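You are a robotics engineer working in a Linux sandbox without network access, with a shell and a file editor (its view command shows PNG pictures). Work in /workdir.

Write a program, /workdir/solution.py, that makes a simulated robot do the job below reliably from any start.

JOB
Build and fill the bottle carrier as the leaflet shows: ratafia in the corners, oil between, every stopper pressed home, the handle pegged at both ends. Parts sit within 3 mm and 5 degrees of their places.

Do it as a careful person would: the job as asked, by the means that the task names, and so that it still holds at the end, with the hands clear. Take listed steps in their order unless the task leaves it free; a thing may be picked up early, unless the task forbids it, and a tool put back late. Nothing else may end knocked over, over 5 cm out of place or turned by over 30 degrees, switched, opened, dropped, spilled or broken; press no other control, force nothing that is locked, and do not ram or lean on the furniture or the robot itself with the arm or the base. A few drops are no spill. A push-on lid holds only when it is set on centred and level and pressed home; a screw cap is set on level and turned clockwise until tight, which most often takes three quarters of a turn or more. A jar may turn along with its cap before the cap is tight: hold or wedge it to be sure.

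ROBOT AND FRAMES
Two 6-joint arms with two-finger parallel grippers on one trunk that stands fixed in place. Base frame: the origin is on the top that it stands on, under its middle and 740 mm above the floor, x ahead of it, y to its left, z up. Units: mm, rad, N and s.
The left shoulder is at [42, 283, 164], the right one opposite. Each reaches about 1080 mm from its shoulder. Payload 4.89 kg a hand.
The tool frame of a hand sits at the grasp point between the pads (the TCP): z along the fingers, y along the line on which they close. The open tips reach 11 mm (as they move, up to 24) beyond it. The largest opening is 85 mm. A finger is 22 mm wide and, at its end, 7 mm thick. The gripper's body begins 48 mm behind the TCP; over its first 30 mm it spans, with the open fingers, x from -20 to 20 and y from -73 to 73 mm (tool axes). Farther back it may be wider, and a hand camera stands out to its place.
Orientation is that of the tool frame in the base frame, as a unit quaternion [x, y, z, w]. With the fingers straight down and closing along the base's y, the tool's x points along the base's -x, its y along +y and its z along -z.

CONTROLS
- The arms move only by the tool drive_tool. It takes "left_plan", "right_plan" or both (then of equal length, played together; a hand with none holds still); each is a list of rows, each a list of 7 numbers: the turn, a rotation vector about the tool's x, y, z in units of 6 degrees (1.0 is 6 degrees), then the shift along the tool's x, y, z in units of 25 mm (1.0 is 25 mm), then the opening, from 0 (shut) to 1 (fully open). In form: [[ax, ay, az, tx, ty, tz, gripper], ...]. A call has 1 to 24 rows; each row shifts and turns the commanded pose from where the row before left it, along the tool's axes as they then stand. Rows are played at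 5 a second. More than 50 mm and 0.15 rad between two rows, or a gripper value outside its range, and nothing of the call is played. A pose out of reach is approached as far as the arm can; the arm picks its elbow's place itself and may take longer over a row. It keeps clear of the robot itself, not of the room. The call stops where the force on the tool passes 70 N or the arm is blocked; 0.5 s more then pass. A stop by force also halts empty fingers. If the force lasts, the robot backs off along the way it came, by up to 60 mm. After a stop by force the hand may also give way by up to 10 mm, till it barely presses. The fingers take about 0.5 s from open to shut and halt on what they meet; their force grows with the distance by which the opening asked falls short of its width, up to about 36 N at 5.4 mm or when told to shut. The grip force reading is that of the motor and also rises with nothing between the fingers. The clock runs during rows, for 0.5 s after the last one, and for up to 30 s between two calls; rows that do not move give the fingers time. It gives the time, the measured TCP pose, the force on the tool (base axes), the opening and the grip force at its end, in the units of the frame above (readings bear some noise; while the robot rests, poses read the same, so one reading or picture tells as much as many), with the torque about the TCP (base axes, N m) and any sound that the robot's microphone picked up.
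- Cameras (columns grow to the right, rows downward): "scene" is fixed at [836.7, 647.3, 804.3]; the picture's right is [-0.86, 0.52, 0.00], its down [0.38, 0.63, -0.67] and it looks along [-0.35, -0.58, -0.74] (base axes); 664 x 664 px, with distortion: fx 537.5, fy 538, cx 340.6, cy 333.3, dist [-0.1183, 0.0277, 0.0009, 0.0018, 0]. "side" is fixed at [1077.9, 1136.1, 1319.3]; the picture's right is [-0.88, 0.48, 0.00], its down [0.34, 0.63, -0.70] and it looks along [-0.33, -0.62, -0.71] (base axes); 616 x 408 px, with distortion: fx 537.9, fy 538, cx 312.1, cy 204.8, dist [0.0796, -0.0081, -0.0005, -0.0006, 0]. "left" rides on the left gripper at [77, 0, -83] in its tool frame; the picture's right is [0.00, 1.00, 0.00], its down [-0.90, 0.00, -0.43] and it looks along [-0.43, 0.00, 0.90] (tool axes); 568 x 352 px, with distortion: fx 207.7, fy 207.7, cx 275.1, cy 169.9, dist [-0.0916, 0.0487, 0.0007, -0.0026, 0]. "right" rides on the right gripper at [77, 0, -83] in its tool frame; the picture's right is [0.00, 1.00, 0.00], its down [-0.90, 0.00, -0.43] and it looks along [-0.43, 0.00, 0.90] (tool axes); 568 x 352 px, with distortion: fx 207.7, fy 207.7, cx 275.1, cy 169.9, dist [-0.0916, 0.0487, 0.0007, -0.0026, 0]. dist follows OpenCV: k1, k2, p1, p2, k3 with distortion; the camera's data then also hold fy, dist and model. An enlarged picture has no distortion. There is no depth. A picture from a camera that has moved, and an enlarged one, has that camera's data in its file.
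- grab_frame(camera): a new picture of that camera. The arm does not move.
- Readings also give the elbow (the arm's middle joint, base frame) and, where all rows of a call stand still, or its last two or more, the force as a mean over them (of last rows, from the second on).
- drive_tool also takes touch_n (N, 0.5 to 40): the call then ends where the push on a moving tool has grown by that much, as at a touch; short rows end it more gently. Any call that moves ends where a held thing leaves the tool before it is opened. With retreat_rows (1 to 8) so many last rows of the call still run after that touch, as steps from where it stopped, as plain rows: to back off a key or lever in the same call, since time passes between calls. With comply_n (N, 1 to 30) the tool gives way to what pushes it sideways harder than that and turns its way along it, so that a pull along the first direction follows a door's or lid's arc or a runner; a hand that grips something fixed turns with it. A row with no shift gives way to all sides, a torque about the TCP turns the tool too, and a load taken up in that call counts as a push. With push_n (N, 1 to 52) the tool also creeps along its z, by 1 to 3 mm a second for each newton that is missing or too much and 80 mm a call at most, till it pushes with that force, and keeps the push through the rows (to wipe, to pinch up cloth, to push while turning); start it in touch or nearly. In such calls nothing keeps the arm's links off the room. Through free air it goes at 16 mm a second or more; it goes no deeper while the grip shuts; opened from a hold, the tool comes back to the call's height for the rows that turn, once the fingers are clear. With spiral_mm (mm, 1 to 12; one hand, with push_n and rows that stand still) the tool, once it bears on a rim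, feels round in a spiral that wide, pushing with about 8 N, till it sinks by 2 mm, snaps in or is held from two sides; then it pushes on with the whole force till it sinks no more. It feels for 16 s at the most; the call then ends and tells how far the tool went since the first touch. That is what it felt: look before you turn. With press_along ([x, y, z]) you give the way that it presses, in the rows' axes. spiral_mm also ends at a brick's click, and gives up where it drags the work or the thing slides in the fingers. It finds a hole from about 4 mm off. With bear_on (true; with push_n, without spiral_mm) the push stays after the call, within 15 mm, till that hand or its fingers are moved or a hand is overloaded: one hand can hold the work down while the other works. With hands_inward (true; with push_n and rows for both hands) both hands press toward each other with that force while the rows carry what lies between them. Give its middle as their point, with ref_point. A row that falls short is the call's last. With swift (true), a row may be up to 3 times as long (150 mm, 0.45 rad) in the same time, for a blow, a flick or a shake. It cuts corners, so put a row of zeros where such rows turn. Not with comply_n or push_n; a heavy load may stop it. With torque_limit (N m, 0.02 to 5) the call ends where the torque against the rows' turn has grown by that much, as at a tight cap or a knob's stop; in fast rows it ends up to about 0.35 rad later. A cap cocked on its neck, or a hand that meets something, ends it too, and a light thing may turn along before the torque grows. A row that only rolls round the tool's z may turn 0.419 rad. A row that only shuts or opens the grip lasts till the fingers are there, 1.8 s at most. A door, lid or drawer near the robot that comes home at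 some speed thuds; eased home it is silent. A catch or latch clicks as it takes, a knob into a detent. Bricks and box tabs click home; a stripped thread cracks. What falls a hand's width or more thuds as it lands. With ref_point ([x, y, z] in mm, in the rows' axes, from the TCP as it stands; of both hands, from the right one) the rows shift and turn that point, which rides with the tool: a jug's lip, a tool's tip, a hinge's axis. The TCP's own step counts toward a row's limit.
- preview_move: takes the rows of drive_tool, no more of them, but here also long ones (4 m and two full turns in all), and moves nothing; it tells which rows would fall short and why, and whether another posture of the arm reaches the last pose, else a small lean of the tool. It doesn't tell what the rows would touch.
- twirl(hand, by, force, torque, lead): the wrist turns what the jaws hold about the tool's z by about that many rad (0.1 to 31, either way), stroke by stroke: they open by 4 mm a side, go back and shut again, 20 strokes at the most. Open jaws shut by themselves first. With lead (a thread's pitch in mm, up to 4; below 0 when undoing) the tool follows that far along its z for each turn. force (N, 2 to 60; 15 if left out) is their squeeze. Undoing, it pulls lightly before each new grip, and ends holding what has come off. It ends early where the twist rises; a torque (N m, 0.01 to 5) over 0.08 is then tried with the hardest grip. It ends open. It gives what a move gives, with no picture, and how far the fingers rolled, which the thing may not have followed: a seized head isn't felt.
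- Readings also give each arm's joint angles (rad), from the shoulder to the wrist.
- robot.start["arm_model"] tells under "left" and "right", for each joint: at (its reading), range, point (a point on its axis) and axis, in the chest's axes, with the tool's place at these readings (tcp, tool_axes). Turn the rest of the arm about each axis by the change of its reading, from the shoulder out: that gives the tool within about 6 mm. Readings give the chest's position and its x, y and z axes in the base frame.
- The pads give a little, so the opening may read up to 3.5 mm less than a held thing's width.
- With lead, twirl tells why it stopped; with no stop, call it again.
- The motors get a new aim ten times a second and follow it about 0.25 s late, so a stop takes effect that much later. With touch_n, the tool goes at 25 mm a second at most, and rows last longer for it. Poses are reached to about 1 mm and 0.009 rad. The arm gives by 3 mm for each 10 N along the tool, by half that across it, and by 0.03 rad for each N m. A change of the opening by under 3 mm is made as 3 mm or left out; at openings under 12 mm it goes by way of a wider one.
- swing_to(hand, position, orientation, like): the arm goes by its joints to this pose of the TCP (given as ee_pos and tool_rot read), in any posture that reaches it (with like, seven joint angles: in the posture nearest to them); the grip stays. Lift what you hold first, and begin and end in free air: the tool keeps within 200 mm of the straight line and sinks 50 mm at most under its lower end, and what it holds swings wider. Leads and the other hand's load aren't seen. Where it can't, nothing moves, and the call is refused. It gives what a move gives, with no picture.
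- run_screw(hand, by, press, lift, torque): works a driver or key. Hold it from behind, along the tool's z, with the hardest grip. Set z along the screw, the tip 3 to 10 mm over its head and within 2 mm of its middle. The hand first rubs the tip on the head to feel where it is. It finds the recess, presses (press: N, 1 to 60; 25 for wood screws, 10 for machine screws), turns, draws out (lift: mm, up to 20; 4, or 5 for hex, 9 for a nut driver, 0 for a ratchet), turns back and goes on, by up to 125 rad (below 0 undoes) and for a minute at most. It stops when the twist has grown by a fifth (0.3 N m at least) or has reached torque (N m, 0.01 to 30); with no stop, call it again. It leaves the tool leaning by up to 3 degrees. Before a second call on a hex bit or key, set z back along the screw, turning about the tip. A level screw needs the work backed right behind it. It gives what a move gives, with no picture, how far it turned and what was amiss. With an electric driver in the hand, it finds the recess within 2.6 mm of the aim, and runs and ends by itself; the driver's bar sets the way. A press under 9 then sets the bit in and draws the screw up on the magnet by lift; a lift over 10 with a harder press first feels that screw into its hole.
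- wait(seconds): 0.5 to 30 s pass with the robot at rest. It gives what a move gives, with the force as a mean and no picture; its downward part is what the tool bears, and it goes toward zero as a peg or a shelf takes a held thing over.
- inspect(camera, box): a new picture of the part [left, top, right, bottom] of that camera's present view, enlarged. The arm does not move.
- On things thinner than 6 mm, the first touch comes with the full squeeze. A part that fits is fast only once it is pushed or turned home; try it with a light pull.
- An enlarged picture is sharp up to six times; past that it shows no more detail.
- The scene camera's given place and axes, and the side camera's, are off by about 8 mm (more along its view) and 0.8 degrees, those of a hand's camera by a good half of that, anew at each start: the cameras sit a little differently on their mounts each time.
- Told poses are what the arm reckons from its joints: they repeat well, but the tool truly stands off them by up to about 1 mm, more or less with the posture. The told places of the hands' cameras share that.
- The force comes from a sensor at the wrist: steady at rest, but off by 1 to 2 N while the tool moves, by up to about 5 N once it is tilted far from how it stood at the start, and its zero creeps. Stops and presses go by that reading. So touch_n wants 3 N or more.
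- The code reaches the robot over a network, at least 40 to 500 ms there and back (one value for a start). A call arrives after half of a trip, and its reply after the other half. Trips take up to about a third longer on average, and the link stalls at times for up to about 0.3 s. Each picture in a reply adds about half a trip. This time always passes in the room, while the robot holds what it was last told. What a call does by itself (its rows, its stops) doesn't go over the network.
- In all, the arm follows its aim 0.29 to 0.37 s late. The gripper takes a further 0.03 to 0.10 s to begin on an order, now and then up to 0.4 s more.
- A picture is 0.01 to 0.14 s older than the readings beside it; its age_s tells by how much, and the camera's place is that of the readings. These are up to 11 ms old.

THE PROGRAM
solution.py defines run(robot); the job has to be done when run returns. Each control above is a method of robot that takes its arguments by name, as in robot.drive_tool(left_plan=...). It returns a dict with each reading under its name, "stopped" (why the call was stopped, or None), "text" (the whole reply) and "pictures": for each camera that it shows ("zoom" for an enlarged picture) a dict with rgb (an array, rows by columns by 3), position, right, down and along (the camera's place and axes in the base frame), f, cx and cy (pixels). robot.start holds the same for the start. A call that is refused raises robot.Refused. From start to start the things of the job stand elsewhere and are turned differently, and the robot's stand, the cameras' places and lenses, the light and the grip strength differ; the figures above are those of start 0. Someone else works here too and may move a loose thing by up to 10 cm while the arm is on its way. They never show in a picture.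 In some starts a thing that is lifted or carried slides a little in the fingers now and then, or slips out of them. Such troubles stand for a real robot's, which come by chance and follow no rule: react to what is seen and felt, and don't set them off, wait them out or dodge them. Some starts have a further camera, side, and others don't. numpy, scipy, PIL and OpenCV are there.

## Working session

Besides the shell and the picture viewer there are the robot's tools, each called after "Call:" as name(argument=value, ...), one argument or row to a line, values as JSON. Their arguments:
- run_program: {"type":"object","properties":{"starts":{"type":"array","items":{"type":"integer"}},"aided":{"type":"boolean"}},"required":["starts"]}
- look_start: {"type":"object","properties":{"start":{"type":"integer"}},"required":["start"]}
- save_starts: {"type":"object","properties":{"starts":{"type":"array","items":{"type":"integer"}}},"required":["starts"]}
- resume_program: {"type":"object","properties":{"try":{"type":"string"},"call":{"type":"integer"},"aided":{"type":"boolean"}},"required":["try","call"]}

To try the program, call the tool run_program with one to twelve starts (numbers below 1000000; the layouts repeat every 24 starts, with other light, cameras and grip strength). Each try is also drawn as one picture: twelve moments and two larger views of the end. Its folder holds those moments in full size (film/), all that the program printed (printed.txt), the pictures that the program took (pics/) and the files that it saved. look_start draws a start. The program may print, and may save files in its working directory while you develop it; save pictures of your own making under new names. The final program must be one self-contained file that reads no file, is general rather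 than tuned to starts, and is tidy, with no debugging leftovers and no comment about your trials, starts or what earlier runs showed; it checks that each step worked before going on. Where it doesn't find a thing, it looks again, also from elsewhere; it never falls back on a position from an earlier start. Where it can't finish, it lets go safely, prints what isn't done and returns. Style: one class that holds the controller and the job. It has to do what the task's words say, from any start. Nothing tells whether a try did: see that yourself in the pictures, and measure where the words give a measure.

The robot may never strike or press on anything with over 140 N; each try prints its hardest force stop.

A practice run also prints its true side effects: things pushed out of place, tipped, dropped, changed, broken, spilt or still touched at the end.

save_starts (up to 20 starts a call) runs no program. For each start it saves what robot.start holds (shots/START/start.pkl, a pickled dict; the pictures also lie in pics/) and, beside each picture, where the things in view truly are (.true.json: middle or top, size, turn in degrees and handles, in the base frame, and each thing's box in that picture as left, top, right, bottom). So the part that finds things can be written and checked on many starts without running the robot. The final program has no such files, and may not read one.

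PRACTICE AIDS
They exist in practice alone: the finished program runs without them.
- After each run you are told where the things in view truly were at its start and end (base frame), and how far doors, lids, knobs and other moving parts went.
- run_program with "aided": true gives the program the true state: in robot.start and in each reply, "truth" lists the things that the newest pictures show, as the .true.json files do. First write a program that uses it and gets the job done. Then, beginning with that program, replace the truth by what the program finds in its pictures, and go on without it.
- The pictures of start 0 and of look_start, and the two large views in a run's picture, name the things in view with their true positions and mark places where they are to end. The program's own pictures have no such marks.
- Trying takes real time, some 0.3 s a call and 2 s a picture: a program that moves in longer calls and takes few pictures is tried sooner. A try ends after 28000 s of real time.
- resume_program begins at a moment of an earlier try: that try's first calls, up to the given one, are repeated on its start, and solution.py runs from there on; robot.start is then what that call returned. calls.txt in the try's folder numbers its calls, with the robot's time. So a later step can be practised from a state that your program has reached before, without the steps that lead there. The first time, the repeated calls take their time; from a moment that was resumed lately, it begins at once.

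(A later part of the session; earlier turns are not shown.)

```bash
cd /workdir; cat dev/p3_vision.py dev/p4_search.py
```

```text
# ---------------------------------------------------------------- fitting shapes to pictures

def make_view(picture, pose, blockers=()):
    """An undistorted picture with its camera's pose and the blocks that hide parts of it."""
    return Bag(rgb=picture["rgb"], pose=pose, f=picture["f"], centre=np.array([picture["cx"], picture["cy"]]),
               blockers=list(blockers), slopes={})


def project(view, points):
    local = (points - view.pose[:3, 3]) @ view.pose[:3, :3]
    return view.centre + view.f * local[..., :2] / np.maximum(local[..., 2:], 1.0)


def in_picture(view, pixels, border=3):
    height, width = view.rgb.shape[:2]
    return ((pixels >= border) & (pixels < [width - 1 - border, height - 1 - border])).all(axis=-1)


def sample(image, pixels):
    where = pixels.astype(np.float32).reshape(-1, pixels.shape[-2], 2)
    values = cv2.remap(image, where, None, cv2.INTER_LINEAR, borderMode=cv2.BORDER_REPLICATE)
    return values.reshape(pixels.shape[:-1] + image.shape[2:])


def contrast(view, pixels, normals, blur, tone):
    """How strong an edge with each normal is at its pixels, relative to the brightness there."""
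    key = round(blur, 1)
    if key not in view.slopes:
        smooth = cv2.GaussianBlur(view.rgb.astype(np.float32), (0, 0), key)
        level = cv2.GaussianBlur(smooth.mean(axis=2), (0, 0), 2 * key + 2)[..., None] + 20
        view.slopes[key] = [cv2.Scharr(smooth, -1, *d) * (key + 0.7) / (13 * level) for d in ((1, 0), (0, 1))]
    across = sum(sample(image, pixels) * normals[..., k:k + 1] for k, image in enumerate(view.slopes[key]))
    return np.linalg.norm(across, axis=-1) / 1.5 if tone is None else np.maximum(-across @ tone, 0)


def outline(part, pose, view, blockers=()):
    """The edge samples of a part that a view shows: points on the part, and outward normals in the picture."""
    eye = apply(inv(pose), view.pose[:3, 3])
    edges = part.edges
    rays = unit(eye - edges[:, :3])
    front1, front2 = (edges[:, 6:9] * rays).sum(1) > 0, (edges[:, 9:12] * rays).sum(1) > 0
    crease = front1 & front2
    keep = ((front1 != front2) | (crease & (edges[:, 12] > 0))) & (abs((edges[:, 3:6] * rays).sum(1)) < 0.97)
    keep &= in_picture(view, project(view, apply(pose, edges[:, :3])), 5)
    edges, crease = edges[keep], crease[keep]
    outward = edges[:, 9:12] + edges[:, 6:9] * np.where(crease, -1, 1)[:, None]
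    points = apply(pose, edges[:, :3])
    seen = ~hidden(eye, edges[:, :3] + 0.7 * (edges[:, 6:9] + edges[:, 9:12]), part.blocks)
    seen &= ~hidden(view.pose[:3, 3], points, view.blockers + list(blockers))
    pixels = project(view, points)
    along = unit(project(view, points + edges[:, 3:6] @ pose[:3, :3].T * 0.1) - pixels)
    normals = np.c_[-along[:, 1], along[:, 0]]
    side = ((project(view, points + outward @ pose[:3, :3].T * 0.1) - pixels) * normals).sum(1)
    return edges[seen, :3], (normals * np.where(side < 0, -1, 1)[:, None])[seen]


def match(part, pose, view, reach, blockers=()):
    """The picture's edge next to each visible sample, within reach (pixels)."""
    points, normals = outline(part, pose, view, blockers)
    if not len(points):
        return Bag(points=points, normals=normals, pixels=normals, found=np.zeros(0, bool), offset=np.zeros(0))
    pixels = project(view, apply(pose, points))
    steps = np.arange(-np.ceil(reach) - 1, np.ceil(reach) + 1.1, 0.5)
    spots = pixels[:, None] + normals[:, None] * steps[:, None]
    along = np.c_[-normals[:, 1], normals[:, 0]][:, None] * 1.5
    profile = sum(contrast(view, spots + along * k, normals[:, None], 0.8, part.tone) for k in (-1, 0, 1)) / 3
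    inner = profile[:, 1:-1]
    peaks = (inner >= profile[:, :-2]) & (inner > profile[:, 2:])
    best = (np.sqrt(inner) * peaks * np.exp(-(steps[1:-1] / reach) ** 2)).argmax(axis=1)
    before, top, after = (profile[np.arange(len(best)), best + k] for k in range(3))
    offset = steps[best + 1] + 0.25 * np.clip((before - after) / np.minimum(before - 2 * top + after, -1e-9), -1, 1)
    found = (top > 0.06) & (top >= before) & (top >= after)
    return Bag(points=points, normals=normals, pixels=pixels + normals * offset[:, None], found=found, offset=offset)


def misfit(view, pose, matches):
    return ((matches.pixels - project(view, apply(pose, matches.points))) * matches.normals).sum(1)[matches.found]


def scale_of(view, pose, part):
    """Pixels for each mm at the part."""
    return view.f / np.linalg.norm(apply(pose, part.edges[:, :3].mean(axis=0)) - view.pose[:3, 3])


def sweep(part, pose, views, span, pivot, blockers, budget):
    """The pose on a grid of +-span round the given one whose edges agree best with the views."""
    arms = part.edges[:, :3] - pivot
    travel = span * np.r_[1, 1, 1, [np.linalg.norm(np.cross(axis, arms), axis=1).max() for axis in (X, Y, Z)]]
    pitch = 0.7
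    while np.prod(2 * np.round(travel / pitch) + 1) > budget:
        pitch *= 1.1
    ticks = [np.linspace(-s, s, 2 * n + 1) if n else [0] for s, n in zip(span, np.round(travel / pitch).astype(int))]
    steps = np.stack(np.meshgrid(*ticks), -1).reshape(-1, 6)
    turns = Rotation.from_rotvec(steps[:, 3:]).as_matrix()
    score = np.zeros(len(steps))
    for view in views:
        points, normals = outline(part, pose, view, blockers)
        if len(points) > 5:
            every = len(points) // 160 + 1
            tried = (points[::every] - pivot) @ turns.transpose(0, 2, 1) + steps[:, None, :3] + pivot
            blur = np.clip(0.45 * pitch * scale_of(view, pose, part), 0.8, 8)
            strength = contrast(view, project(view, apply(pose, tried)), normals[::every], blur, part.tone)
            score += np.tanh(strength / 0.2).sum(axis=1) * np.sqrt(every)
    score *= 1 - 0.04 * ((steps / np.maximum(span, 1e-9)) ** 2).max(axis=1)
    return pose @ shift(*pivot) @ nudge(steps[score.argmax()]) @ shift(*-pivot), pitch


def fit(part, guess, views, span, pivot=(0, 0, 0), blockers=(), budget=2500):
    """The part's pose within about +-span (shift, turn about the pivot, in its own axes) of the guess.

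    Also gives the share of its edges that the pictures bear out, their count and the pose's covariance.
    """
    span, pivot = np.asarray(span, float), np.asarray(pivot, float)
    pose, pitch = sweep(part, guess, views, span, pivot, blockers, budget)
    free = span > 0
    prior = np.diag(1 / span[free] ** 2)
    about = lambda step: shift(*pivot) @ nudge(step) @ shift(*-pivot)
    for reach in (max(1.5 * pitch, 1.5), max(0.7 * pitch, 0.9), 0.6, 0.4):
        scales = [scale_of(view, pose, part) for view in views]
        sets = [match(part, pose, view, max(1.8, reach * s), blockers) for view, s in zip(views, scales)]
        width = np.concatenate([np.full(m.found.sum(), max(0.6, 0.35 * reach * s)) for m, s in zip(sets, scales)])
        errors = lambda at: np.concatenate([misfit(view, at, m) for view, m in zip(views, sets)])
        error = errors(pose)
        slope = np.array([(error - errors(pose @ about(d * 1e-3))) * 1e3 for d in np.eye(6)[free]]).T
        step, drift = np.zeros(6), step_of(shift(*-pivot) @ inv(guess) @ pose @ shift(*pivot))[free]
        for _ in range(6):
            weight = 0.25 / (1 + ((error - slope @ step[free]) / width) ** 2) ** 2
            normal = slope.T @ (slope * weight[:, None]) + prior
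            step[free] = np.linalg.solve(normal, slope.T @ (weight * error) - prior @ drift)
        pose = pose @ about(step)
    close = abs(errors(pose)) < 2 * width
    covariance = np.zeros((6, 6))
    covariance[np.ix_(free, free)] = np.linalg.inv(normal)
    return Bag(pose=pose, share=close.sum() / max(1, sum(len(m.points) for m in sets)), count=close.sum(),
               covariance=covariance)


def calibrate(mount, pad_views, views, carrier):
    """The camera's pose on its hand that best explains its pictures of the pads and of the carrier."""
    part, scale = SHAPES["carrier"], np.array([1, 1, 1, 0.01, 0.01, 0.01])
    fits = [fit(part, carrier, [view], [12, 12, 0, 0, 0, 4 * DEG]) for view in views]
    sights = [(view, f.pose) for view, f in zip(views, fits) if f.count > 100 and f.share > 0.5]
    for reach in (5, 3, 3):
        pads = [(view, match(PADS, view.tool, view, reach)) for view in pad_views]
        rims = [(view, match(part, pose, view, 2)) for view, pose in sights]

        def errors(step):
            for view in pad_views + views:
                view.pose = view.tool @ mount @ nudge(step[:6] * scale)
            at = carrier @ flat(step[6], step[7], step[8] / 100)
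            return np.concatenate([misfit(view, view.tool, m) / 2 for view, m in pads]
                                  + [misfit(view, at, m) for view, m in rims] + [step / 20])

        step = optimize.least_squares(errors, np.zeros(9), loss="cauchy", f_scale=0.5).x
        errors(step)
        mount, carrier = mount @ nudge(step[:6] * scale), carrier @ flat(step[6], step[7], step[8] / 100)
        sights = [(view, carrier) for view, _ in sights]
    return mount if len(sights) > 1 else None


# ---------------------------------------------------------------- searching the table

TABLE = np.array([[-60.0, -600.0], [740.0, 600.0]])


def level_grid(corners, z, pitch):
    return np.stack(np.meshgrid(*(np.arange(a, b, pitch) for a, b in corners.T), [z], indexing="ij"), -1)[:, :, 0]


def tints(view):
    """A picture's colours as log ratios to the bare table's, which is the greenest large area in it."""
    if not hasattr(view, "tints"):
        logs = np.log(view.rgb.astype(np.float32) + 8)
        pixels = project(view, level_grid(TABLE, 0, 8))
        colours = sample(logs, pixels)[in_picture(view, pixels)]
        warmth = colours[:, 0] - colours[:, 1]
        view.tints = logs - np.median(colours[abs(warmth - np.percentile(warmth, 20)) < 0.06], axis=0)
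    return view.tints


def colours_at(views, points):
    """How light, how warm and how yellow most of the views show the points."""
    layers = []
    for view in views:
        pixels = project(view, points)
        covered = np.zeros(view.rgb.shape[:2], np.uint8)
        for frame, half, _ in view.blockers:
            corners = apply(frame, np.array(list(np.ndindex(2, 2, 2))) * 2 * half - half)
            if apply(inv(view.pose), corners)[:, 2].min() > 5:
                cv2.fillConvexPoly(covered, cv2.convexHull(project(view, corners).astype(np.int32)), 1)
        seen = in_picture(view, pixels) & (sample(covered, pixels) == 0)
        layers.append(np.where(seen[..., None], sample(tints(view), pixels), np.inf))
    layers = np.sort(np.stack(layers, -1))
    count = np.isfinite(layers).sum(axis=-1, keepdims=True)
    middle = sum(np.take_along_axis(layers, k, -1) for k in (np.maximum(count - 1, 0) // 2, count // 2)) / 2
    red, green, blue = np.moveaxis(np.nan_to_num(middle[..., 0], posinf=0), -1, 0)
    return Bag(light=red, warm=red - green, yellow=green - blue)


def ramp(value, low, high):
    return np.clip((value - low) / (high - low), 0, 1)


def pale_wood(c):
    return np.maximum(c.light + c.warm, -0.2) * ramp(c.yellow, 0.7, 0.45) * ramp(c.warm, 0.0, 0.25)


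def brown(c):
    return 2.2 * np.clip(c.warm, 0, 0.42) * ramp(c.light, 0.7, 0.5) * ramp(c.yellow, 0.5, 0.3)


def paper(c):
    return ramp(c.light, 0.1, 0.6) * ramp(c.warm, 0.4, 0.3) * ramp(c.yellow, 0.4, 0.2)


def lightness(c):
    return np.clip(c.light, -2, 0.3) + 2


def dots(*corners, count=12):
    """Points along the path through the corners."""
    corners = np.array(corners, float)
    return np.vstack([np.linspace(a, b, count, endpoint=len(corners) == 2) for a, b in zip(corners, corners[1:])])


def outline_dots(x, y, count=8):
    return dots((x, y), (-x, y), (-x, -y), (x, -y), (x, y), count=count)


def arc(radius, start=0.0, length=2 * np.pi):
    angles = start + np.linspace(0, length, 10, endpoint=False)
    return radius * np.c_[np.cos(angles), np.sin(angles)]


def half_arcs(radius):
    return [arc(radius, k * np.pi / 2, np.pi) for k in range(4)]


def sign(colour, z, base, period, on, off, pitch=2.0):
    """How a part whose origin is at height base shows at height z: spots with the colour, and spots without."""
    return Bag(colour=colour, z=z, base=base, period=period, on=on, off=off, pitch=pitch)


def bar_sign(z, base, half, gap):
    on = [dots((0, 0), (s * (half - 24), 0), count=6) for s in SIDES]
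    on += [dots((s * (half - 22), 0), (s * (half - 3), 0), count=5) for s in SIDES]
    off = [dots((-half, s * gap), (half, s * gap)) for s in SIDES]
    off.append(np.vstack([dots((s * (half + 6), 0), (s * (half + 13), 0), count=3) for s in SIDES]))
    return sign(pale_wood, z, base, np.pi, on, off)


SIGNS = {
    "leaflet": sign(paper, 4, 0, 2 * np.pi, [dots((-7, 0), (-7, s * 202)) for s in SIDES],
                    [dots((7, -200), (7, 200), count=20)] + [dots((-5, s * 218), (-20, s * 232), count=4) for s in SIDES], 4),
    "carrier": sign(pale_wood, RIM, 0, np.pi, [outline_dots(81, 54.5)], [outline_dots(92, 65.5)]),
    "handle": bar_sign(176, 12, 92, 20),
    "long divider": bar_sign(60, 12, 76, 10),
    "short divider": bar_sign(60, 12, 50, 10),
    "cork": sign(pale_wood, 34, 6, 0, [arc(4), arc(10)], half_arcs(19)),
    "bottle": sign(lightness, BOTTLE_HEIGHT - 1, 0, 0, half_arcs(10.5), [arc(2), arc(5.5)], 1.5),
    "peg": sign(brown, 12, 9, 2 * np.pi, [outline_dots(6, 6, 2), dots((11, 0), (25, 0), count=5)],
                [dots((15, 10), (30, 10), (38, 0), (30, -10), (15, -10), count=3),
                 dots((8, 16), (-16, 16), (-16, -16), (8, -16), count=4)], 1.5),
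}


def table_top(views):
    """The outline of the table, as far as the views show it."""
    grid = level_grid(TABLE, 0, 6)
    colours = colours_at(views, grid)
    bare = (colours.warm < 0.08) & (abs(colours.yellow) < 0.12) & (abs(colours.light) < 0.6) & (colours.light != 0)
    return cv2.convexHull(grid[ndimage.binary_opening(bare, iterations=3)][:, :2].astype(np.float32))


def within(outline, point):
    """How far a point lies inside an outline."""
    return cv2.pointPolygonTest(outline, (float(point[0]), float(point[1])), True)


def spots(kind, views, corners, table, known, most):
    """The poses on the table, outside of the known blocks, at which the views look most like a part."""
    look = SIGNS[kind]
    grid = level_grid(corners, look.z, look.pitch)
    plan = look.colour(colours_at(views, grid)).astype(np.float32)
    on_table = cv2.fillConvexPoly(np.zeros(plan.shape, np.uint8), ((table - corners[0]) / look.pitch).astype(np.int32)[..., ::-1], 1)
    anchors = np.argwhere((plan > 0.3) & (on_table > 0))
    reach = max(np.linalg.norm(region, axis=1).max() for region in look.on) / look.pitch
    rows = []
    for yaw in np.linspace(0, look.period, int(look.period * reach / 1.3) + 1, endpoint=False):
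        regions = [np.round(region @ turn(Z * yaw)[:2, :2].T / look.pitch).astype(int) for region in look.on + look.off]
        middles, weakest, strongest = anchors - regions[0][0], np.full(len(anchors), np.inf), np.zeros(len(anchors))
        for k, region in enumerate(regions):
            cells = middles[:, None] + region
            mean = plan.take(cells[..., 0] * plan.shape[1] + cells[..., 1], mode="clip").mean(axis=1)
            weakest, strongest = (np.minimum(weakest, mean), strongest) if k < len(look.on) else (weakest, np.maximum(strongest, mean))
            keep = weakest - strongest > 0.3
            middles, weakest, strongest = middles[keep], weakest[keep], strongest[keep]
        rows.append(np.c_[corners[0] + middles * look.pitch, np.full(len(middles), yaw), weakest - strongest])
    rows, found = np.vstack(rows), []
    while len(rows) and len(found) < most:
        x, y, yaw, score = rows[rows[:, 3].argmax()]
        rows = rows[np.hypot(rows[:, 0] - x, rows[:, 1] - y) > 24]
        if within(table, (x, y)) > 5 and distance_to(known, np.array([[x, y, z] for z in (4, 30, 60)])).min() > 5:
            found.append((flat(x, y, yaw, look.base), score))
    return found


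def holds_oil(views, bottle):
    points = apply(bottle, level_grid(np.array([[-6, -6], [7, 7]]), 75, 3))
    return np.median(colours_at(views, points).yellow) > 0.5


def best_views(views, pose, most=5):
    """The views that show a place from nearest by."""
    point = pose[:3, 3] + Z * 40
    showing = [view for view in views if in_picture(view, project(view, point), 15)
               and not hidden(view.pose[:3, 3], point[None], view.blockers)[0]]
    return sorted(showing, key=lambda view: np.linalg.norm(view.pose[:3, 3] - point))[:most]


def find(kind, views, corners, table, known, most):
    """The poses of up to so many parts of a kind, the likeliest first."""
    found = []
    for pose, score in spots(kind, views, corners, table, known, most + 3):
        seen_in = best_views(views, pose)
        if seen_in:
            spin = 4 * DEG * (SIGNS[kind].period > 0) * (1 + 2 * (kind == "peg"))
            result = fit(SHAPES[kind], pose, seen_in, [6, 6, 0, 0, 0, spin], blockers=known, budget=600)
            if result.share > (0.4 if kind == "leaflet" else 0.58) and score * result.share > 0.28:
                found.append((score * result.share, result.pose))
    return [pose for _, pose in sorted(found, key=lambda item: -item[0])[:most]]
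```

```bash
cd /workdir; cat dev/p5_core.py
```

```text
# ---------------------------------------------------------------- the controller and the job

OPEN = 85.0
HIGH = 430.0
WIDE_BOX, PADS_BOX = (85, 0, 465, 235), (145, 150, 405, 311)
HOLDERS = {"long divider": "rack", "short divider": "rack", "cork": "tray", "handle": "stand"}


class Trouble(Exception):
    """A step did not work out."""


class CarrierJob:
    def __init__(self, robot):
        self.robot = robot
        self.read = robot.start
        chest = shift(*robot.start["chest position"])
        chest[:3, :3] = np.array(robot.start["chest axes"], float).T
        self.arms = {hand: self.arm_from(robot.start["arm_model"][hand], chest) for hand in HANDS}
        self.aim = {hand: self.tool(hand) for hand in HANDS}
        self.jaws = {hand: OPEN for hand in HANDS}
        self.load = {hand: None for hand in HANDS}
        self.mount = {hand: CAMERA.copy() for hand in HANDS}
        self.lens = {hand: robot.start["pictures"][hand] for hand in HANDS}
        self.told_mount = {hand: [inv(self.tool(hand)) @ camera_pose(self.lens[hand])] for hand in HANDS}
        self.skins = {}
        self.things = []
        self.walls = [block(-400, -218, -900, 900, 0, 1200)]
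        self.table = None
        self.carrier = None
        self.seats = seats()

    # ------------------------------------------------------------ readings

    @staticmethod
    def arm_from(model, chest):
        tool = shift(*model["tcp"])
        tool[:3, :3] = Rotation.from_matrix(np.array(model["tool_axes"], float).T).as_matrix()
        spheres = arm_spheres(model)
        return Bag(at=np.array(model["at"], float), range=np.array(model["range"], float), tool=chest @ tool,
                   points=apply(chest, model["point"]), axes=unit(np.array(model["axis"], float) @ chest[:3, :3].T),
                   links=spheres[:, 0].astype(int), middles=apply(chest, spheres[:, 1:4]), radii=spheres[:, 4])

    def tool(self, hand):
        pose = shift(*self.read[hand + "_ee_pos"])
        pose[:3, :3] = Rotation.from_quat(self.read[hand + "_tool_rot"]).as_matrix()
        return pose

    def angles(self, hand):
        return np.array(self.read[hand + "_joint angles"], float)

    def force(self, hand):
        return np.array(self.read[hand + "_force"], float)

    def width(self, hand):
        return max(self.read[hand + "_width"], 0.0)

    @staticmethod
    def other(hand):
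        return HANDS[hand == HANDS[0]]

    def all_of(self, kind, where=None):
        return [t for t in self.things if t.kind == kind and where in (None, t.where)]

    # ------------------------------------------------------------ keeping clear

    def obstacles(self, skip=()):
        things = [t for t in self.things if t.where != "hand" and not any(t is s for s in skip)]
        return POST + self.walls + [b for t in things for b in placed(t.pose, SHAPES[t.kind].blocks)]

    def spheres(self, hand, angles):
        """The middles and radii of the spheres round an arm, the hand's last."""
        arm = self.arms[hand]
        poses = link_poses(arm, angles)
        links = poses[arm.links]
        middles = (links[:, :3, :3] @ arm.middles[..., None])[..., 0] + links[:, :3, 3]
        middles = np.vstack([middles, apply(poses[-1] @ arm.tool, HAND_SPHERES[:, :3])])
        return middles, np.r_[arm.radii, HAND_SPHERES[:, 3]]

    def hand_skin(self, width):
        if round(width) not in self.skins:
            self.skins[round(width)] = skin(hand_blocks(round(width)) + CAMERA_BODY, 11)
        return self.skins[round(width)]

    def clearance(self, hand, pose, angles, blocks, width, carried=None, rival=None):
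        """How near the hand, what it carries and the arm come to the blocks, the table and the other arm."""
        if angles is None:
            return -np.inf
        points = apply(pose, self.hand_skin(width))
        room = points[:, 2].min() + 6
        if carried is not None:
            points = np.vstack([points, apply(pose, carried)])
        middle = points.mean(axis=0)
        reach = np.linalg.norm(points - middle, axis=1).max() + 40
        near = [b for b in blocks if np.linalg.norm(b[0][:3, 3] - middle) < reach + np.linalg.norm(b[1])]
        room = min(room, distance_to(near, points).min()) if near else room
        middles, radii = self.spheres(hand, angles)
        links = slice(0, -len(HAND_SPHERES))
        room = min(room, (distance_to(blocks, middles[links]) - radii[links]).min() - 2)
        own = slice(0, np.sum(self.arms[hand].links <= 1))
        last = slice(-len(HAND_SPHERES) - 6, None)
        gaps = np.linalg.norm(middles[own, None] - middles[last], axis=2) - radii[own, None] - radii[last]
        room = min(room, gaps.min())
        if rival is not None:
            gaps = np.linalg.norm(middles[:, None] - rival[0], axis=2) - radii[:, None] - rival[1]
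            room = min(room, gaps.min() - 12)
        return room

    def posture(self, hand, pose):
        """The joint angles for a pose, whichever way the wrist has to turn to get there."""
        arm = self.arms[hand]
        seed = arm.at.copy()
        seed[-1] += wrap(heading_of(pose) - heading_of(arm.tool)) * np.sign(arm.axes[-1, 2])
        return follow(arm, seed, pose, unwind=True)

    def room(self, hand, poses, width=None, skip=(), carried=None, rival=None, enough=-np.inf):
        """The least clearance at poses that follow closely on one another."""
        width = self.jaws[hand] if width is None else width
        blocks, angles, least = self.obstacles(skip), self.posture(hand, poses[0]), np.inf
        for pose in poses:
            angles = None if angles is None else follow(self.arms[hand], angles, pose)
            least = min(least, self.clearance(hand, pose, angles, blocks, width, carried, rival))
            if least <= enough:
                break
        return least

    def carried(self, hand):
        thing = self.load[hand]
        return None if thing is None else apply(thing.grip, SHAPES[thing.kind].skin)

    def rival(self, hand):
        return self.spheres(self.other(hand), self.angles(self.other(hand)))

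    def ways(self, hand, goal):
        """Corner poses of ways to the goal, the shortest first. Longer stretches pass above the bottles."""
        start, carried = self.aim[hand], self.carried(hand)
        at = lambda pose, z: shift(z=z - pose[2, 3]) @ pose
        floor = (apart(start, goal) > 40) * (150 + (25 if carried is None else max(25, carried[:, 2].max())))
        heights = [z for z in (start[2, 3], goal[2, 3], floor + 1, 220, 290, 360, HIGH, HIGH + 70) if z > max(floor, 60)]
        heights.sort(key=lambda z: abs(z - start[2, 3]) + abs(z - goal[2, 3]) - z / 100)
        ways = [[start, at(start, max(start[2, 3], floor)), at(goal, max(goal[2, 3], floor)), goal]]
        ways += [[start, at(start, z), at(goal, z), goal] for z in heights]
        return ways + [[start, at(start, z), at(self.home(hand), z), at(goal, z), goal] for z in heights if z > 280]

    def rows_along(self, hand, way):
        """The pose and the joint angles for each row of a way; the angles are None where it is out of reach."""
        arm, angles = self.arms[hand], self.angles(hand)
        pace = (30, 0.11) if self.load[hand] else (48, 0.14)
        for a, b in zip(way, way[1:]):
            end = self.posture(hand, b)
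            if end is None:
                yield b, None
            if not np.allclose(a, b):
                spin = (end[-1] - angles[-1]) * np.sign(arm.axes[-1, 2])
                laps = round((spin - wrap(heading_of(b) - heading_of(a))) / (2 * np.pi))
                for pose in line(a, b, *pace, laps=laps, ease=True):
                    angles = follow(arm, angles, pose)
                    yield pose, angles

    def route(self, hand, goal, rival):
        """The rows' poses on a clear way to the goal, or None."""
        start, blocks, carried = self.aim[hand], self.obstacles(), self.carried(hand)
        room = lambda pose, angles: self.clearance(hand, pose, angles, blocks, self.jaws[hand], carried, rival)
        ends = [(start, room(start, self.angles(hand))), (goal, room(goal, self.posture(hand, goal)))]
        if ends[1][1] < 0:
            return None
        for margin in (15, 4):
            for way in self.ways(hand, goal):
                poses = []
                for pose, angles in self.rows_along(hand, way):
                    tight = min(there - 2 + np.linalg.norm(pose[:3, 3] - end[:3, 3]) / 40 for end, there in ends)
                    if angles is None or room(pose, angles) < min(margin, tight):
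                        break
                    poses.append(pose)
                else:
                    return poses or [goal]
        return None

    # ------------------------------------------------------------ moving

    def drive(self, hand, poses, width=None, **options):
        """Plays the poses as rows; returns why the robot stopped, or None."""
        self.jaws[hand] = self.jaws[hand] if width is None else width
        for first in range(0, len(poses), 24):
            chain = [self.aim[hand]] + poses[first:first + 24]
            steps = [step_of(inv(a) @ b) for a, b in zip(chain, chain[1:])]
            rows = [np.r_[s[3:] / (6 * DEG), s[:3] / 25, self.jaws[hand] / OPEN].tolist() for s in steps]
            self.read = self.robot.drive_tool(**{hand + "_plan": rows}, **options)
            self.aim[hand] = chain[-1]
            if self.read["stopped"]:
                way = unit(chain[-1][:3, 3] - chain[0][:3, 3])
                self.aim[hand] = self.tool(hand)
                if "touch_n" in options:
                    self.aim[hand] = shift(*way * (way @ (self.tool(hand) - chain[0])[:3, 3])) @ chain[0]
                return self.read["stopped"]
        return None

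    def move(self, hand, goal, width=None, pace=25.0):
        """A straight move that ends at rest in free air."""
        self.glide(hand, line(self.aim[hand], goal, pace, 0.11, ease=True), width)

    def glide(self, hand, poses, width=None):
        stopped = self.drive(hand, poses + poses[-1:], width)
        error = step_of(inv(self.aim[hand]) @ self.tool(hand))
        astray = np.linalg.norm(error[:3]) + 100 * np.linalg.norm(error[3:])
        self.aim[hand] = self.aim[hand] @ nudge(error * (1.0 if astray > 2.5 else 0.3))
        if stopped or astray > 15:
            raise Trouble(f"the {hand} hand did not get where it was sent: {stopped}")

    def home(self, hand):
        base = self.arms[hand].points[0]
        return hand_pose([base[0] + 380, base[1] * 2 / 3, HIGH])

    def travel(self, hand, goal):
        """Takes the hand to the goal round everything known; the other hand makes way if it must."""
        poses = self.route(hand, goal, self.rival(hand))
        if not poses and self.route(hand, goal, None):
            self.park(self.other(hand))
            poses = self.route(hand, goal, self.rival(hand))
        if not poses:
            raise Trouble(f"no clear way for the {hand} hand")
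        self.glide(hand, poses)

    def park(self, hand):
        poses = self.route(hand, self.home(hand), self.rival(hand))
        if poses and len(poses) > 1:
            self.glide(hand, poses)

    def set_jaws(self, hand, width):
        self.drive(hand, [self.aim[hand]] * 3, width)

    def settle(self, hand, goal, tolerance=0.25):
        """Corrects the aim until the tool really stands at the goal."""
        for _ in range(5):
            error = step_of(inv(self.tool(hand)) @ goal)
            if np.linalg.norm(error[:3]) < tolerance and np.linalg.norm(error[3:]) < tolerance / 100:
                return
            if self.drive(hand, line(self.aim[hand], self.aim[hand] @ nudge(error), 10, 0.05) + [self.aim[hand] @ nudge(error)]):
                raise Trouble(f"the {hand} hand was stopped while it was aiming")

    def feel(self, hand, way, force, pace=4.0):
        """Moves by the way (base axes) until the push has grown by the force; returns whether it did."""
        stopped = self.drive(hand, line(self.aim[hand], shift(*way) @ self.aim[hand], pace), touch_n=force)
        return stopped is not None

    # ------------------------------------------------------------ looking

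    def camera(self, hand):
        return self.tool(hand) @ self.mount[hand]

    def snap(self, hand, box):
        """An enlarged picture of a part of the hand camera's view."""
        picture = self.robot.inspect(camera=hand, box=[int(round(v)) for v in box])["pictures"]["zoom"]
        told = camera_pose(picture)
        self.told_mount[hand].append(inv(self.tool(hand)) @ told)
        usual = CAMERA @ nudge(np.median([step_of(inv(CAMERA) @ m) for m in self.told_mount[hand]], axis=0))
        tool = told @ inv(usual)
        blockers = placed(tool, hand_blocks(self.width(hand)))
        blockers += placed(self.tool(self.other(hand)), hand_blocks(self.width(self.other(hand))) + CAMERA_BODY)
        for side in HANDS:
            upper = np.flatnonzero(self.arms[side].links <= 1)[::2]
            middles, radii = self.spheres(side, self.angles(side))
            blockers += [(shift(*middles[k]), np.full(3, 0.85 * radii[k]), False) for k in upper]
        view = make_view(picture, tool @ self.mount[hand], blockers)
        view.hand, view.tool = hand, tool
        return view

    def look(self, hand, points, border=8.0):
        """A picture that just holds the points, with a border (mm) round them."""
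        lens = self.lens[hand]
        local = apply(inv(self.camera(hand)), points)
        local[:, 2] = np.maximum(local[:, 2], 20)
        rays = np.vstack([local + [x, y, 0] for x in (-border, border) for y in (-border, border)])
        rays = np.clip(rays[:, :2] / rays[:, 2:], -1.6, 1.6)
        k1, k2 = lens.get("dist", np.zeros(2))[:2]
        square = (rays ** 2).sum(axis=1, keepdims=True)
        pixels = rays * (1 + k1 * square + k2 * square ** 2) * lens["f"] + [lens["cx"], lens["cy"]]
        size = np.array(lens["rgb"].shape[1::-1], float)
        low, high = np.clip(pixels.min(axis=0), 0, size), np.clip(pixels.max(axis=0), 0, size)
        half = size / 2 * np.clip(((high - low) / size).max(), 1 / 5, 1)
        middle = np.clip((low + high) / 2, half, size - half)
        return self.snap(hand, np.r_[middle - half, middle + half])

    def facing(self, hand, point, distance, heading, lean, above=0.15):
        """The tool's pose from which the camera sees the point at that distance, just above its middle."""
        pose = hand_pose([0, 0, 0], heading, lean)
        camera = pose @ self.mount[hand]
        return shift(*(point - camera[:3, :3] @ unit(Z - Y * above) * distance - camera[:3, 3])) @ pose
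```

```bash
cd /workdir; cat dev/p6_job.py; cat dev/x_dev.py; cat dev/mk.sh
```

```text
    # ------------------------------------------------------------ finding the things

    def scan(self, spots_and_headings, pad_views=None):
        """Wide pictures from high above the table, by each hand in turn on its own side."""
        views = []
        for hand, side in zip(HANDS, SIDES):
            for x, y, heading in spots_and_headings:
                try:
                    self.travel(hand, hand_pose([x, side * y, HIGH], side * heading * DEG))
                except Trouble:
                    continue
                views.append(self.snap(hand, WIDE_BOX))
                if pad_views is not None and y > 200:
                    pad_views.append(self.snap(hand, PADS_BOX))
            self.park(hand)
        return views

    def calibrate_cameras(self, views, pad_views):
        """Finds how each camera really sits on its hand."""
        own = lambda some, hand: [view for view in some if view.hand == hand]
        for view in pad_views:
            view.blockers = []
        for hand in HANDS:
            for view in own(pad_views, hand):
                view.pose = CAMERA
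            self.mount[hand] = inv(fit(PADS, np.eye(4), own(pad_views, hand), [13, 13, 13, 0, 0, 0]).pose) @ CAMERA
        for view in views + pad_views:
            view.pose = view.tool @ self.mount[view.hand]
        for carrier, _ in spots("carrier", views, TABLE, table_top(views), POST, 2):
            mounts = {hand: calibrate(self.mount[hand], own(pad_views, hand), own(views, hand), carrier) for hand in HANDS}
            if all(mount is not None for mount in mounts.values()):
                self.mount = mounts
                return True
        return False

    def take_stock(self, views):
        """Renews the list of things from wide pictures; returns whether all that is needed is there."""
        self.table = table_top(views)
        self.things = [t for t in self.things if t.where != "table"]
        bases = [b for arm in self.arms.values() for b in placed(flat(*arm.points[0][:2]), [drum(85, 0, 100)])]
        for kind in ("leaflet", "carrier"):
            old = self.all_of(kind)
            for pose in find(kind, views, TABLE, self.table, POST + bases, 1):
                if not old:
                    self.things.append(Bag(kind=kind, pose=pose, where="fixed"))
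                self.place(self.all_of(kind)[0], pose)
            for view in views:
                view.blockers += [b for t in self.all_of("leaflet") for b in placed(t.pose, SHAPES[t.kind].blocks)]
        if not self.all_of("leaflet") or not self.all_of("carrier"):
            return False
        self.carrier = self.all_of("carrier")[0]
        if abs(yaw_of(self.all_of("leaflet")[0].pose)) > np.pi / 2:
            self.walls = [block(800, 1000, -900, 900, 0, 1200)]
        complete = True
        for kind in ("handle", "long divider", "short divider", "cork", "bottle", "peg"):
            needed = sum(seat.kind == kind for seat in self.seats) - len(self.all_of(kind))
            known = self.obstacles(skip=self.all_of(HOLDERS.get(kind))) + bases
            poses = find(kind, views, TABLE, self.table, known, needed) if needed else []
            complete &= len(poses) == needed
            for pose in poses:
                self.things.append(Bag(kind=kind, pose=pose, where="table", oil=kind == "bottle" and holds_oil(views, pose)))
            for pose in poses if kind in HOLDERS else ():
                if all(apart(pose, holder.pose) > 10 for holder in self.all_of(HOLDERS[kind])):
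                    self.things.append(Bag(kind=HOLDERS[kind], pose=flat(*pose[:2, 3], yaw_of(pose)), where="fixed"))
        return complete

    def survey(self):
        """Looks the whole table over, and again from other places if something is missing."""
        first = self.carrier is None
        pad_views = [] if first else None
        views = self.scan([(440, 280, h) for h in (120, 0, -120)] + [(440, 130, h) for h in (-179, -60, 60)], pad_views)
        calibrated = not first or self.calibrate_cameras(views, pad_views)
        if calibrated and self.take_stock(views):
            return
        x = 330 if self.carrier is None else np.clip(self.carrier.pose[0, 3] + 70, 270, 540)
        views += self.scan([(x, 110, h) for h in (90, -30, -150)] + [(x, 260, h) for h in (-170, -50, 70)])
        if calibrated or self.calibrate_cameras(views, pad_views):
            self.take_stock(views)
        if self.carrier is None:
            raise Trouble("the carrier or the leaflet was not found")

    def place(self, thing, pose):
        """Notes a thing's new pose; what sits in the carrier goes with it."""
        for inside in self.things if thing is self.carrier else ():
            if inside.where == "carrier":
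                inside.pose = pose @ inv(thing.pose) @ inside.pose
        thing.pose = pose

    def in_the_way(self, thing):
        """The blocks that may hide a thing."""
        held = [b for hand in HANDS if self.load[hand] and self.load[hand] is not thing
                for b in placed(self.tool(hand) @ self.load[hand].grip, SHAPES[self.load[hand].kind].blocks)]
        return self.obstacles(skip=[thing]) + held

    def measure(self, hand, thing, span=None, view=None):
        """Fits a thing to a close picture; returns whether it is where it was expected."""
        part = SHAPES[thing.kind]
        view = view or self.look(hand, apply(thing.pose, part.skin), 12)
        span = HANDLING[thing.kind].loose if span is None else span
        result = fit(part, thing.pose, [view], span, blockers=self.in_the_way(thing))
        if result.share < 0.5 or result.count < 20:
            return False
        self.place(thing, result.pose)
        return True

    def measure_grip(self, hand, views):
        """Fits the held part to pictures; returns whether it was seen."""
        thing, tool = self.load[hand], self.tool(hand)
        part, span = SHAPES[thing.kind], HANDLING[thing.kind].held
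        pinch = apply(inv(thing.grip), [0, 0, tip_reach(self.width(hand)) - 10])
        across = apply(inv(thing.grip), Y) - apply(inv(thing.grip), 0 * Y)
        if not span[5]:
            thing.grip = thing.grip @ turn(Z * np.arctan2(-across[0], across[1]))
        result = fit(part, tool @ thing.grip, views, span, pivot=pinch, blockers=self.obstacles())
        if result.share < 0.45 or result.count < 20:
            return False
        thing.grip = inv(tool) @ result.pose
        return True

    # ------------------------------------------------------------ taking

    def ease_of(self, hand, pose, width, skip, rise, carried=None, back=Z):
        """How good a pose and the straight way to it are: ample room first, then a natural posture."""
        way = [shift(*back * rise * t) @ pose for t in (1, 0.6, 0.3, 0)]
        room = self.room(hand, way, width, skip, carried, enough=1.0)
        if room <= 1.0:
            return -np.inf
        angles = self.posture(hand, pose)
        return 10 * min(room, 14) ** 0.5 - 1.5 * abs(angles[-1]) - 6 * abs(angles[0]) - 40 * max(abs(angles[-1]) - 2.75, 0) - 10 * tilt_of(pose)

    def best_grasp(self, hand, thing, grasps=None):
        way = HANDLING[thing.kind]
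        options = [(self.ease_of(hand, thing.pose @ grasp, way.opening, [thing], way.hover) - 0.1 * k * (way.thick < 6), k, grasp)
                   for k, grasp in enumerate(grasps or way.grasps)]
        return max(options)[::2]

    def best_target(self, hand, kind, grip, seat):
        """The way round in which the hand puts a part into its seat best."""
        way, pose = HANDLING[kind], self.carrier.pose @ seat.pose
        width = way.thick + 8
        back, rise = (-pose[:3, 0], 30) if kind == "peg" else (Z, 60)
        skip = [seat.under] if kind == "cork" else []
        options = [(self.ease_of(hand, pose @ spin @ inv(grip), width, skip, rise, back=back), k, seat.pose @ spin)
                   for k, spin in enumerate(way.turns)]
        return max(options)[::2]

    def choose(self, seat):
        """The hand, the part and the grasp that serve a seat best."""
        options = []
        for thing in self.all_of(seat.kind, "table"):
            for hand in HANDS if thing.oil == seat.oil else ():
                ease, grasp = self.best_grasp(hand, thing)
                if ease > -np.inf:
                    options.append((ease + self.best_target(hand, seat.kind, inv(grasp), seat)[0], len(options), hand, thing, grasp))
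        if not options or max(options)[0] == -np.inf:
            return None
        return max(options)[2:]

    def pick(self, hand, thing, grasp):
        """Looks at a thing once more, takes it and lifts it clear."""
        way = HANDLING[thing.kind]
        if self.jaws[hand] != way.opening:
            self.set_jaws(hand, way.opening)
        self.travel(hand, shift(z=way.hover) @ thing.pose @ grasp)
        if not self.measure(hand, thing):
            raise Trouble(f"the {thing.kind} is not where it was")
        goal = thing.pose @ grasp
        self.move(hand, shift(z=32) @ goal)
        self.settle(hand, shift(z=32) @ goal, 0.6)
        if self.feel(hand, -Z * 32, 6, 5):
            raise Trouble(f"the fingers met something on the way to the {thing.kind}")
        self.settle(hand, goal, 0.5)
        grip = inv(self.tool(hand)) @ thing.pose
        self.set_jaws(hand, 0)
        if not -4.2 < self.width(hand) - way.thick < 2.5:
            raise Trouble(f"the fingers did not close on the {thing.kind}")
        thing.grip = shift(y=-(grip @ grasp)[1, 3]) @ grip
        thing.where, self.load[hand] = "hand", thing
        self.move(hand, shift(z=35) @ self.aim[hand], pace=12)

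    def let_go(self, hand, where, width, back):
        """Opens the fingers and draws them back."""
        thing, self.load[hand] = self.load[hand], None
        thing.where = where
        self.place(thing, self.tool(hand) @ thing.grip)
        self.set_jaws(hand, width)
        self.move(hand, shift(*back) @ self.aim[hand], pace=15)

    # ------------------------------------------------------------ putting

    def watch(self, hand, points, normal):
        """Takes the free hand to where its camera sees the points best, facing along the normal."""
        free = self.other(hand)
        blocks = self.obstacles(skip=[self.carrier]) + placed(self.tool(hand), hand_blocks(self.width(hand)) + CAMERA_BODY)
        options = []
        for heading in np.arange(-180, 180, 20) * DEG:
            for lean, distance in ((30 * DEG, 340), (15 * DEG, 340), (30 * DEG, 450)):
                pose = self.facing(free, points.mean(axis=0), distance, heading, lean)
                if self.room(free, [pose], OPEN, rival=self.rival(free)) > 20:
                    seen = 1 - hidden((pose @ self.mount[free])[:3, 3], points, blocks).mean()
                    square = min(abs(np.cos(heading) * normal[0] + np.sin(heading) * normal[1]), 0.8)
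                    effort = abs(self.posture(free, pose) - self.angles(free)).sum()
                    options.append((3 * seen + 2 * square + lean - distance / 500 - 0.06 * effort, len(options), pose))
        for _, _, pose in sorted(options, reverse=True)[:6]:
            poses = self.route(free, pose, self.rival(free))
            if poses:
                self.glide(free, poses)
                if self.jaws[free] != OPEN:
                    self.set_jaws(free, OPEN)
                return True
        return False

    def sight(self, hand, watched):
        """Measures the carrier and the part that hangs over it, with the free hand's camera too if it watches."""
        thing, shape = self.load[hand], SHAPES["carrier"]
        points = np.vstack([apply(self.carrier.pose, shape.skin), apply(self.tool(hand) @ thing.grip, SHAPES[thing.kind].skin)])
        views = [self.look(hand, apply(self.carrier.pose, shape.skin), 6), self.look(hand, points[len(shape.skin):], 12)]
        if not self.measure(hand, self.carrier, view=views[0]):
            raise Trouble("the carrier is not where it was")
        if watched:
            view = self.look(self.other(hand), points[points[:, 2] < 150], 8)
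            seen = fit(shape, self.carrier.pose, [view], [3, 3, 2, 0.2 * DEG, 0.2 * DEG, 0.5 * DEG], (0, 0, RIM), self.in_the_way(self.carrier))
            if seen.share > 0.4 and seen.count > 60:
                view.pose = self.carrier.pose @ inv(seen.pose) @ view.pose
                views.append(view)
        if not self.measure_grip(hand, views[1:]):
            raise Trouble(f"the {thing.kind} was not seen in the fingers")

    def over(self, hand, target, way):
        """The tool's pose that holds the part that way (base axes) off its place in the carrier."""
        return shift(*way) @ self.carrier.pose @ target @ inv(self.load[hand].grip)

    def short_of(self, hand, target, back=Z):
        """How far the held part still is from its place."""
        return back @ (self.tool(hand) @ self.load[hand].grip - self.carrier.pose @ target)[:3, 3]

    def put_board(self, hand, seat, target):
        """Slides a divider or the handle down into its grooves."""
        depth = RIM - seat.pose[2, 3]
        self.travel(hand, self.over(hand, target, Z * (depth + 22)))
        ends = SHAPES[seat.kind].skin[SHAPES[seat.kind].skin[:, 2] < 40]
        place = self.carrier.pose @ target
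        watched = self.watch(hand, apply(shift(z=depth + 10) @ place, ends), place[:3, 1])
        self.sight(hand, watched)
        self.move(hand, self.over(hand, target, Z * (depth + 7)))
        self.sight(hand, watched)
        for dx, dy in ((0, 0), (0.6, 0), (-0.6, 0), (0, 0.6), (0, -0.6), (1.2, 0), (-1.2, 0)):
            aside = place[:3, :3] @ [dx, dy, 0]
            self.settle(hand, self.over(hand, target, aside + Z * (depth + 2.5)))
            self.feel(hand, -Z * 8, 4, 1.5) or self.feel(hand, -Z * depth, 7)
            if self.short_of(hand, target) < 2:
                break
            self.move(hand, shift(z=depth + 4 - self.short_of(hand, target)) @ self.aim[hand])
        else:
            raise Trouble(f"the {seat.kind} does not go in")
        self.let_go(hand, "carrier", HANDLING[seat.kind].thick + 12, Z * 70)

    def put_bottle(self, hand, seat, target):
        depth = RIM - FLOOR
        self.travel(hand, self.over(hand, target, Z * (BOTTLE_HEIGHT + 18)))
        self.sight(hand, False)
        self.move(hand, self.over(hand, target, Z * (BOTTLE_HEIGHT + 8)))
        self.move(hand, self.over(hand, target, Z * (depth + 10)), pace=15)
        self.settle(hand, self.over(hand, target, Z * (depth + 10)), 0.5)
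        self.feel(hand, -Z * (depth + 14), 5)
        if self.short_of(hand, target) > 4:
            raise Trouble("the bottle does not go in")
        self.let_go(hand, "carrier", 38, Z * 70)

    def put_cork(self, hand, seat, target):
        bottle = seat.under
        on_bottle = lambda: inv(self.carrier.pose) @ flat(*bottle.pose[:2, 3], yaw_of(self.carrier.pose @ target), seat.pose[2, 3])
        self.travel(hand, self.over(hand, on_bottle(), Z * (SHANK + 30)))
        cork = self.load[hand]
        view = self.look(hand, np.vstack([apply(self.tool(hand), self.carried(hand)), bottle.pose[:3, 3] + Z * 95]), 14)
        if not self.measure_grip(hand, [view]) or not self.measure(hand, bottle, [5, 5, 0, 0, 0, 0], view):
            raise Trouble("the cork or its bottle was not seen")
        self.move(hand, self.over(hand, on_bottle(), Z * (SHANK + 4)), pace=12)
        self.settle(hand, self.over(hand, on_bottle(), Z * (SHANK + 4)), 0.4)
        self.feel(hand, -Z * (SHANK + 14), 25, 2)
        print('cork short', self.short_of(hand, on_bottle()))
        self.drive(hand, [self.tool(hand)] * 2)
        self.let_go(hand, "carrier", 36, Z * 24)
        self.set_jaws(hand, 0)
        self.move(hand, shift(z=-6) @ self.aim[hand])
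        self.feel(hand, -Z * 25, 4, 1.5)
        print('cork top', self.tool(hand)[2, 3] - tip_reach(0))
        self.feel(hand, -Z * 25, 32, 2)
        print('cork top', self.tool(hand)[2, 3] - tip_reach(0))
        self.move(hand, shift(z=60) @ self.tool(hand))
        cork.pose = self.carrier.pose @ on_bottle()

    def put_peg(self, hand, seat, target):
        back = -(self.carrier.pose @ target)[:3, 0]
        self.travel(hand, self.over(hand, target, back * 30))
        self.sight(hand, False)
        self.settle(hand, self.over(hand, target, back * 25), 0.3)
        self.feel(hand, -back * 30, 5, 1.5)
        print('peg short', self.short_of(hand, target, back))
        self.feel(hand, -back * (self.short_of(hand, target, back) + 5), 20, 1.5)
        print('peg short', self.short_of(hand, target, back))
        self.sight(hand, False)
        print('peg short', self.short_of(hand, target, back))
        self.let_go(hand, "carrier", 30, back * 15 + Z * 20)

    def fill(self, seat):
        """Puts a part into a seat."""
        if seat.kind == "cork":
            seat.under = self.seats[[s is seat for s in self.seats].index(True) - 6].part
        choice = self.choose(seat)
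        if choice is None:
            raise Trouble(f"no {seat.kind} can be reached")
        hand, thing, grasp = choice
        self.pick(hand, thing, grasp)
        target = self.best_target(hand, seat.kind, thing.grip, seat)[1]
        {"bottle": self.put_bottle, "cork": self.put_cork, "peg": self.put_peg}.get(seat.kind, self.put_board)(hand, seat, target)
        seat.part = thing

    def work(self):
        for hand in HANDS:
            self.move(hand, shift(z=HIGH - self.aim[hand][2, 3]) @ self.aim[hand])
        self.survey()
        for seat in self.seats:
            self.fill(seat)
        for hand in HANDS:
            self.park(hand)


def run(robot):
    CarrierJob(robot).work()


# ================================================================ development logging
import pickle as _pk, time as _tm, traceback as _tb, os as _os
_J = Bag(job=None, n=0, fits=[], views={})
def _P(p): return '(%.1f %.1f %.1f|%.1f t%.1f)' % (*p[:3, 3], yaw_of(p) / DEG, tilt_of(p) / DEG)
def _F(v, n=1): return '[' + ' '.join('%.*f' % (n, x) for x in v) + ']'
_LOG = open('log.txt', 'w')
def _say(*a): print('%6.1f #%d' % (_J.job.read['t'], _J.n), *a, file=_LOG, flush=True)
_print = print
def print(*a, **k):
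    if not k: _say('PRINT', *a)
    _print(*a, **k)
class _Robot:
    def __init__(s, r): s.r = r; s.start = r.start; s.Refused = r.Refused
    def __getattr__(s, k):
        def f(**kw):
            _J.n += 1
            return getattr(s.r, k)(**kw)
        return f
_fit = fit
def fit(part, guess, views, span, pivot=(0, 0, 0), blockers=(), budget=2500):
    r = _fit(part, guess, views, span, pivot, blockers, budget)
    if budget != 600 and part is not PADS and _J.job.carrier is not None:
        name = ([k for k in SHAPES if SHAPES[k] is part] + ['other'])[0]
        d = step_of(shift(*-np.array(pivot, float)) @ inv(guess) @ r.pose @ shift(*pivot))
        _say('  fit%d %s %s sh %.2f n %d d' % (len(_J.fits), name, [v.id for v in views], r.share, r.count), _F(d[:3]), _F(d[3:] / DEG), _P(r.pose))
        _J.fits.append(dict(kind=name, guess=guess, pose=r.pose, span=span, pivot=pivot, blockers=list(blockers), views=[(v.id, v.pose) for v in views]))
    return r
def _wrap(name, before=None, after=None):
    old = getattr(CarrierJob, name)
    def new(s, *a, **k):
        if before: before(s, *a, **k)
        r = old(s, *a, **k)
        if after: after(s, r, *a, **k)
        return r
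    setattr(CarrierJob, name, new)
def _snap(s, v, *a):
    v.id = len(_J.views)
    _J.views[v.id] = dict(jpg=cv2.imencode('.jpg', v.rgb, [1, 97])[1], f=v.f, centre=v.centre, hand=v.hand, tool=v.tool, blockers=list(v.blockers), mount=s.mount[v.hand], call=_J.n)
_wrap('snap', after=_snap)
_wrap('drive', after=lambda s, r, h, p, width=None, **o: (r or o or width is not None) and _say('  drive', h, o, 'w', width, '->', s.width(h), _P(s.tool(h)), 'F', _F(s.force(h)), (r or '')[:90], ''))
_wrap('drive', after=lambda s, r, *a, **k: [_say('  EXTRA', k, s.read[k]) for k in s.read if k not in _J.job.robot.start])
_wrap('drive', after=lambda s, r, h, *a, **k: getattr(_J, 'g', None) is not None and _J.e.append(_F(step_of(inv(s.tool(h)) @ _J.g)[:3], 1)))
_wrap('settle', before=lambda s, h, g, *a: vars(_J).update(n0=_J.n, g=g, e=[]), after=lambda s, r, h, g, *a: _say('  settle', ''.join(_J.e[:-1]), _F(step_of(inv(s.tool(h)) @ g)[:3], 2), _F(step_of(inv(s.tool(h)) @ g)[3:] / DEG, 2)))
_wrap('pick', before=lambda s, h, t, g: _say('PICK', h, t.kind, _P(t.pose), 'heading %.0f' % (heading_of(t.pose @ g) / DEG), 'cpu %.0f' % _tm.process_time()))
_wrap('watch', after=lambda s, r, h, *a: _say('  watch', r, _P(s.tool(s.other(h)))))
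_wrap('short_of', after=lambda s, r, *a: _say('  short %.2f' % r))
_wrap('take_stock', after=lambda s, r, *a: _say('STOCK', r, ' '.join(t.kind[:6] + _P(t.pose) for t in s.things if t.where == 'table' or t.kind in ('carrier', 'leaflet'))))
def run(robot):
    j = _J.job = CarrierJob(_Robot(robot))
    try:
        j.work()
    except Exception:
        _say(_tb.format_exc()); _print(_tb.format_exc()[-500:])
    _pk.dump(dict(fits=_J.fits, views=_J.views, things=j.things, mount=j.mount, table=j.table, job={k: v for k, v in vars(j).items() if k not in ('robot', 'skins')}), open('dev.pkl', 'wb'))
cd /workdir; cat dev/p[1-7]_*.py $@ > solution.py; python3 -m py_compile solution.py && wc -l solution.py
```

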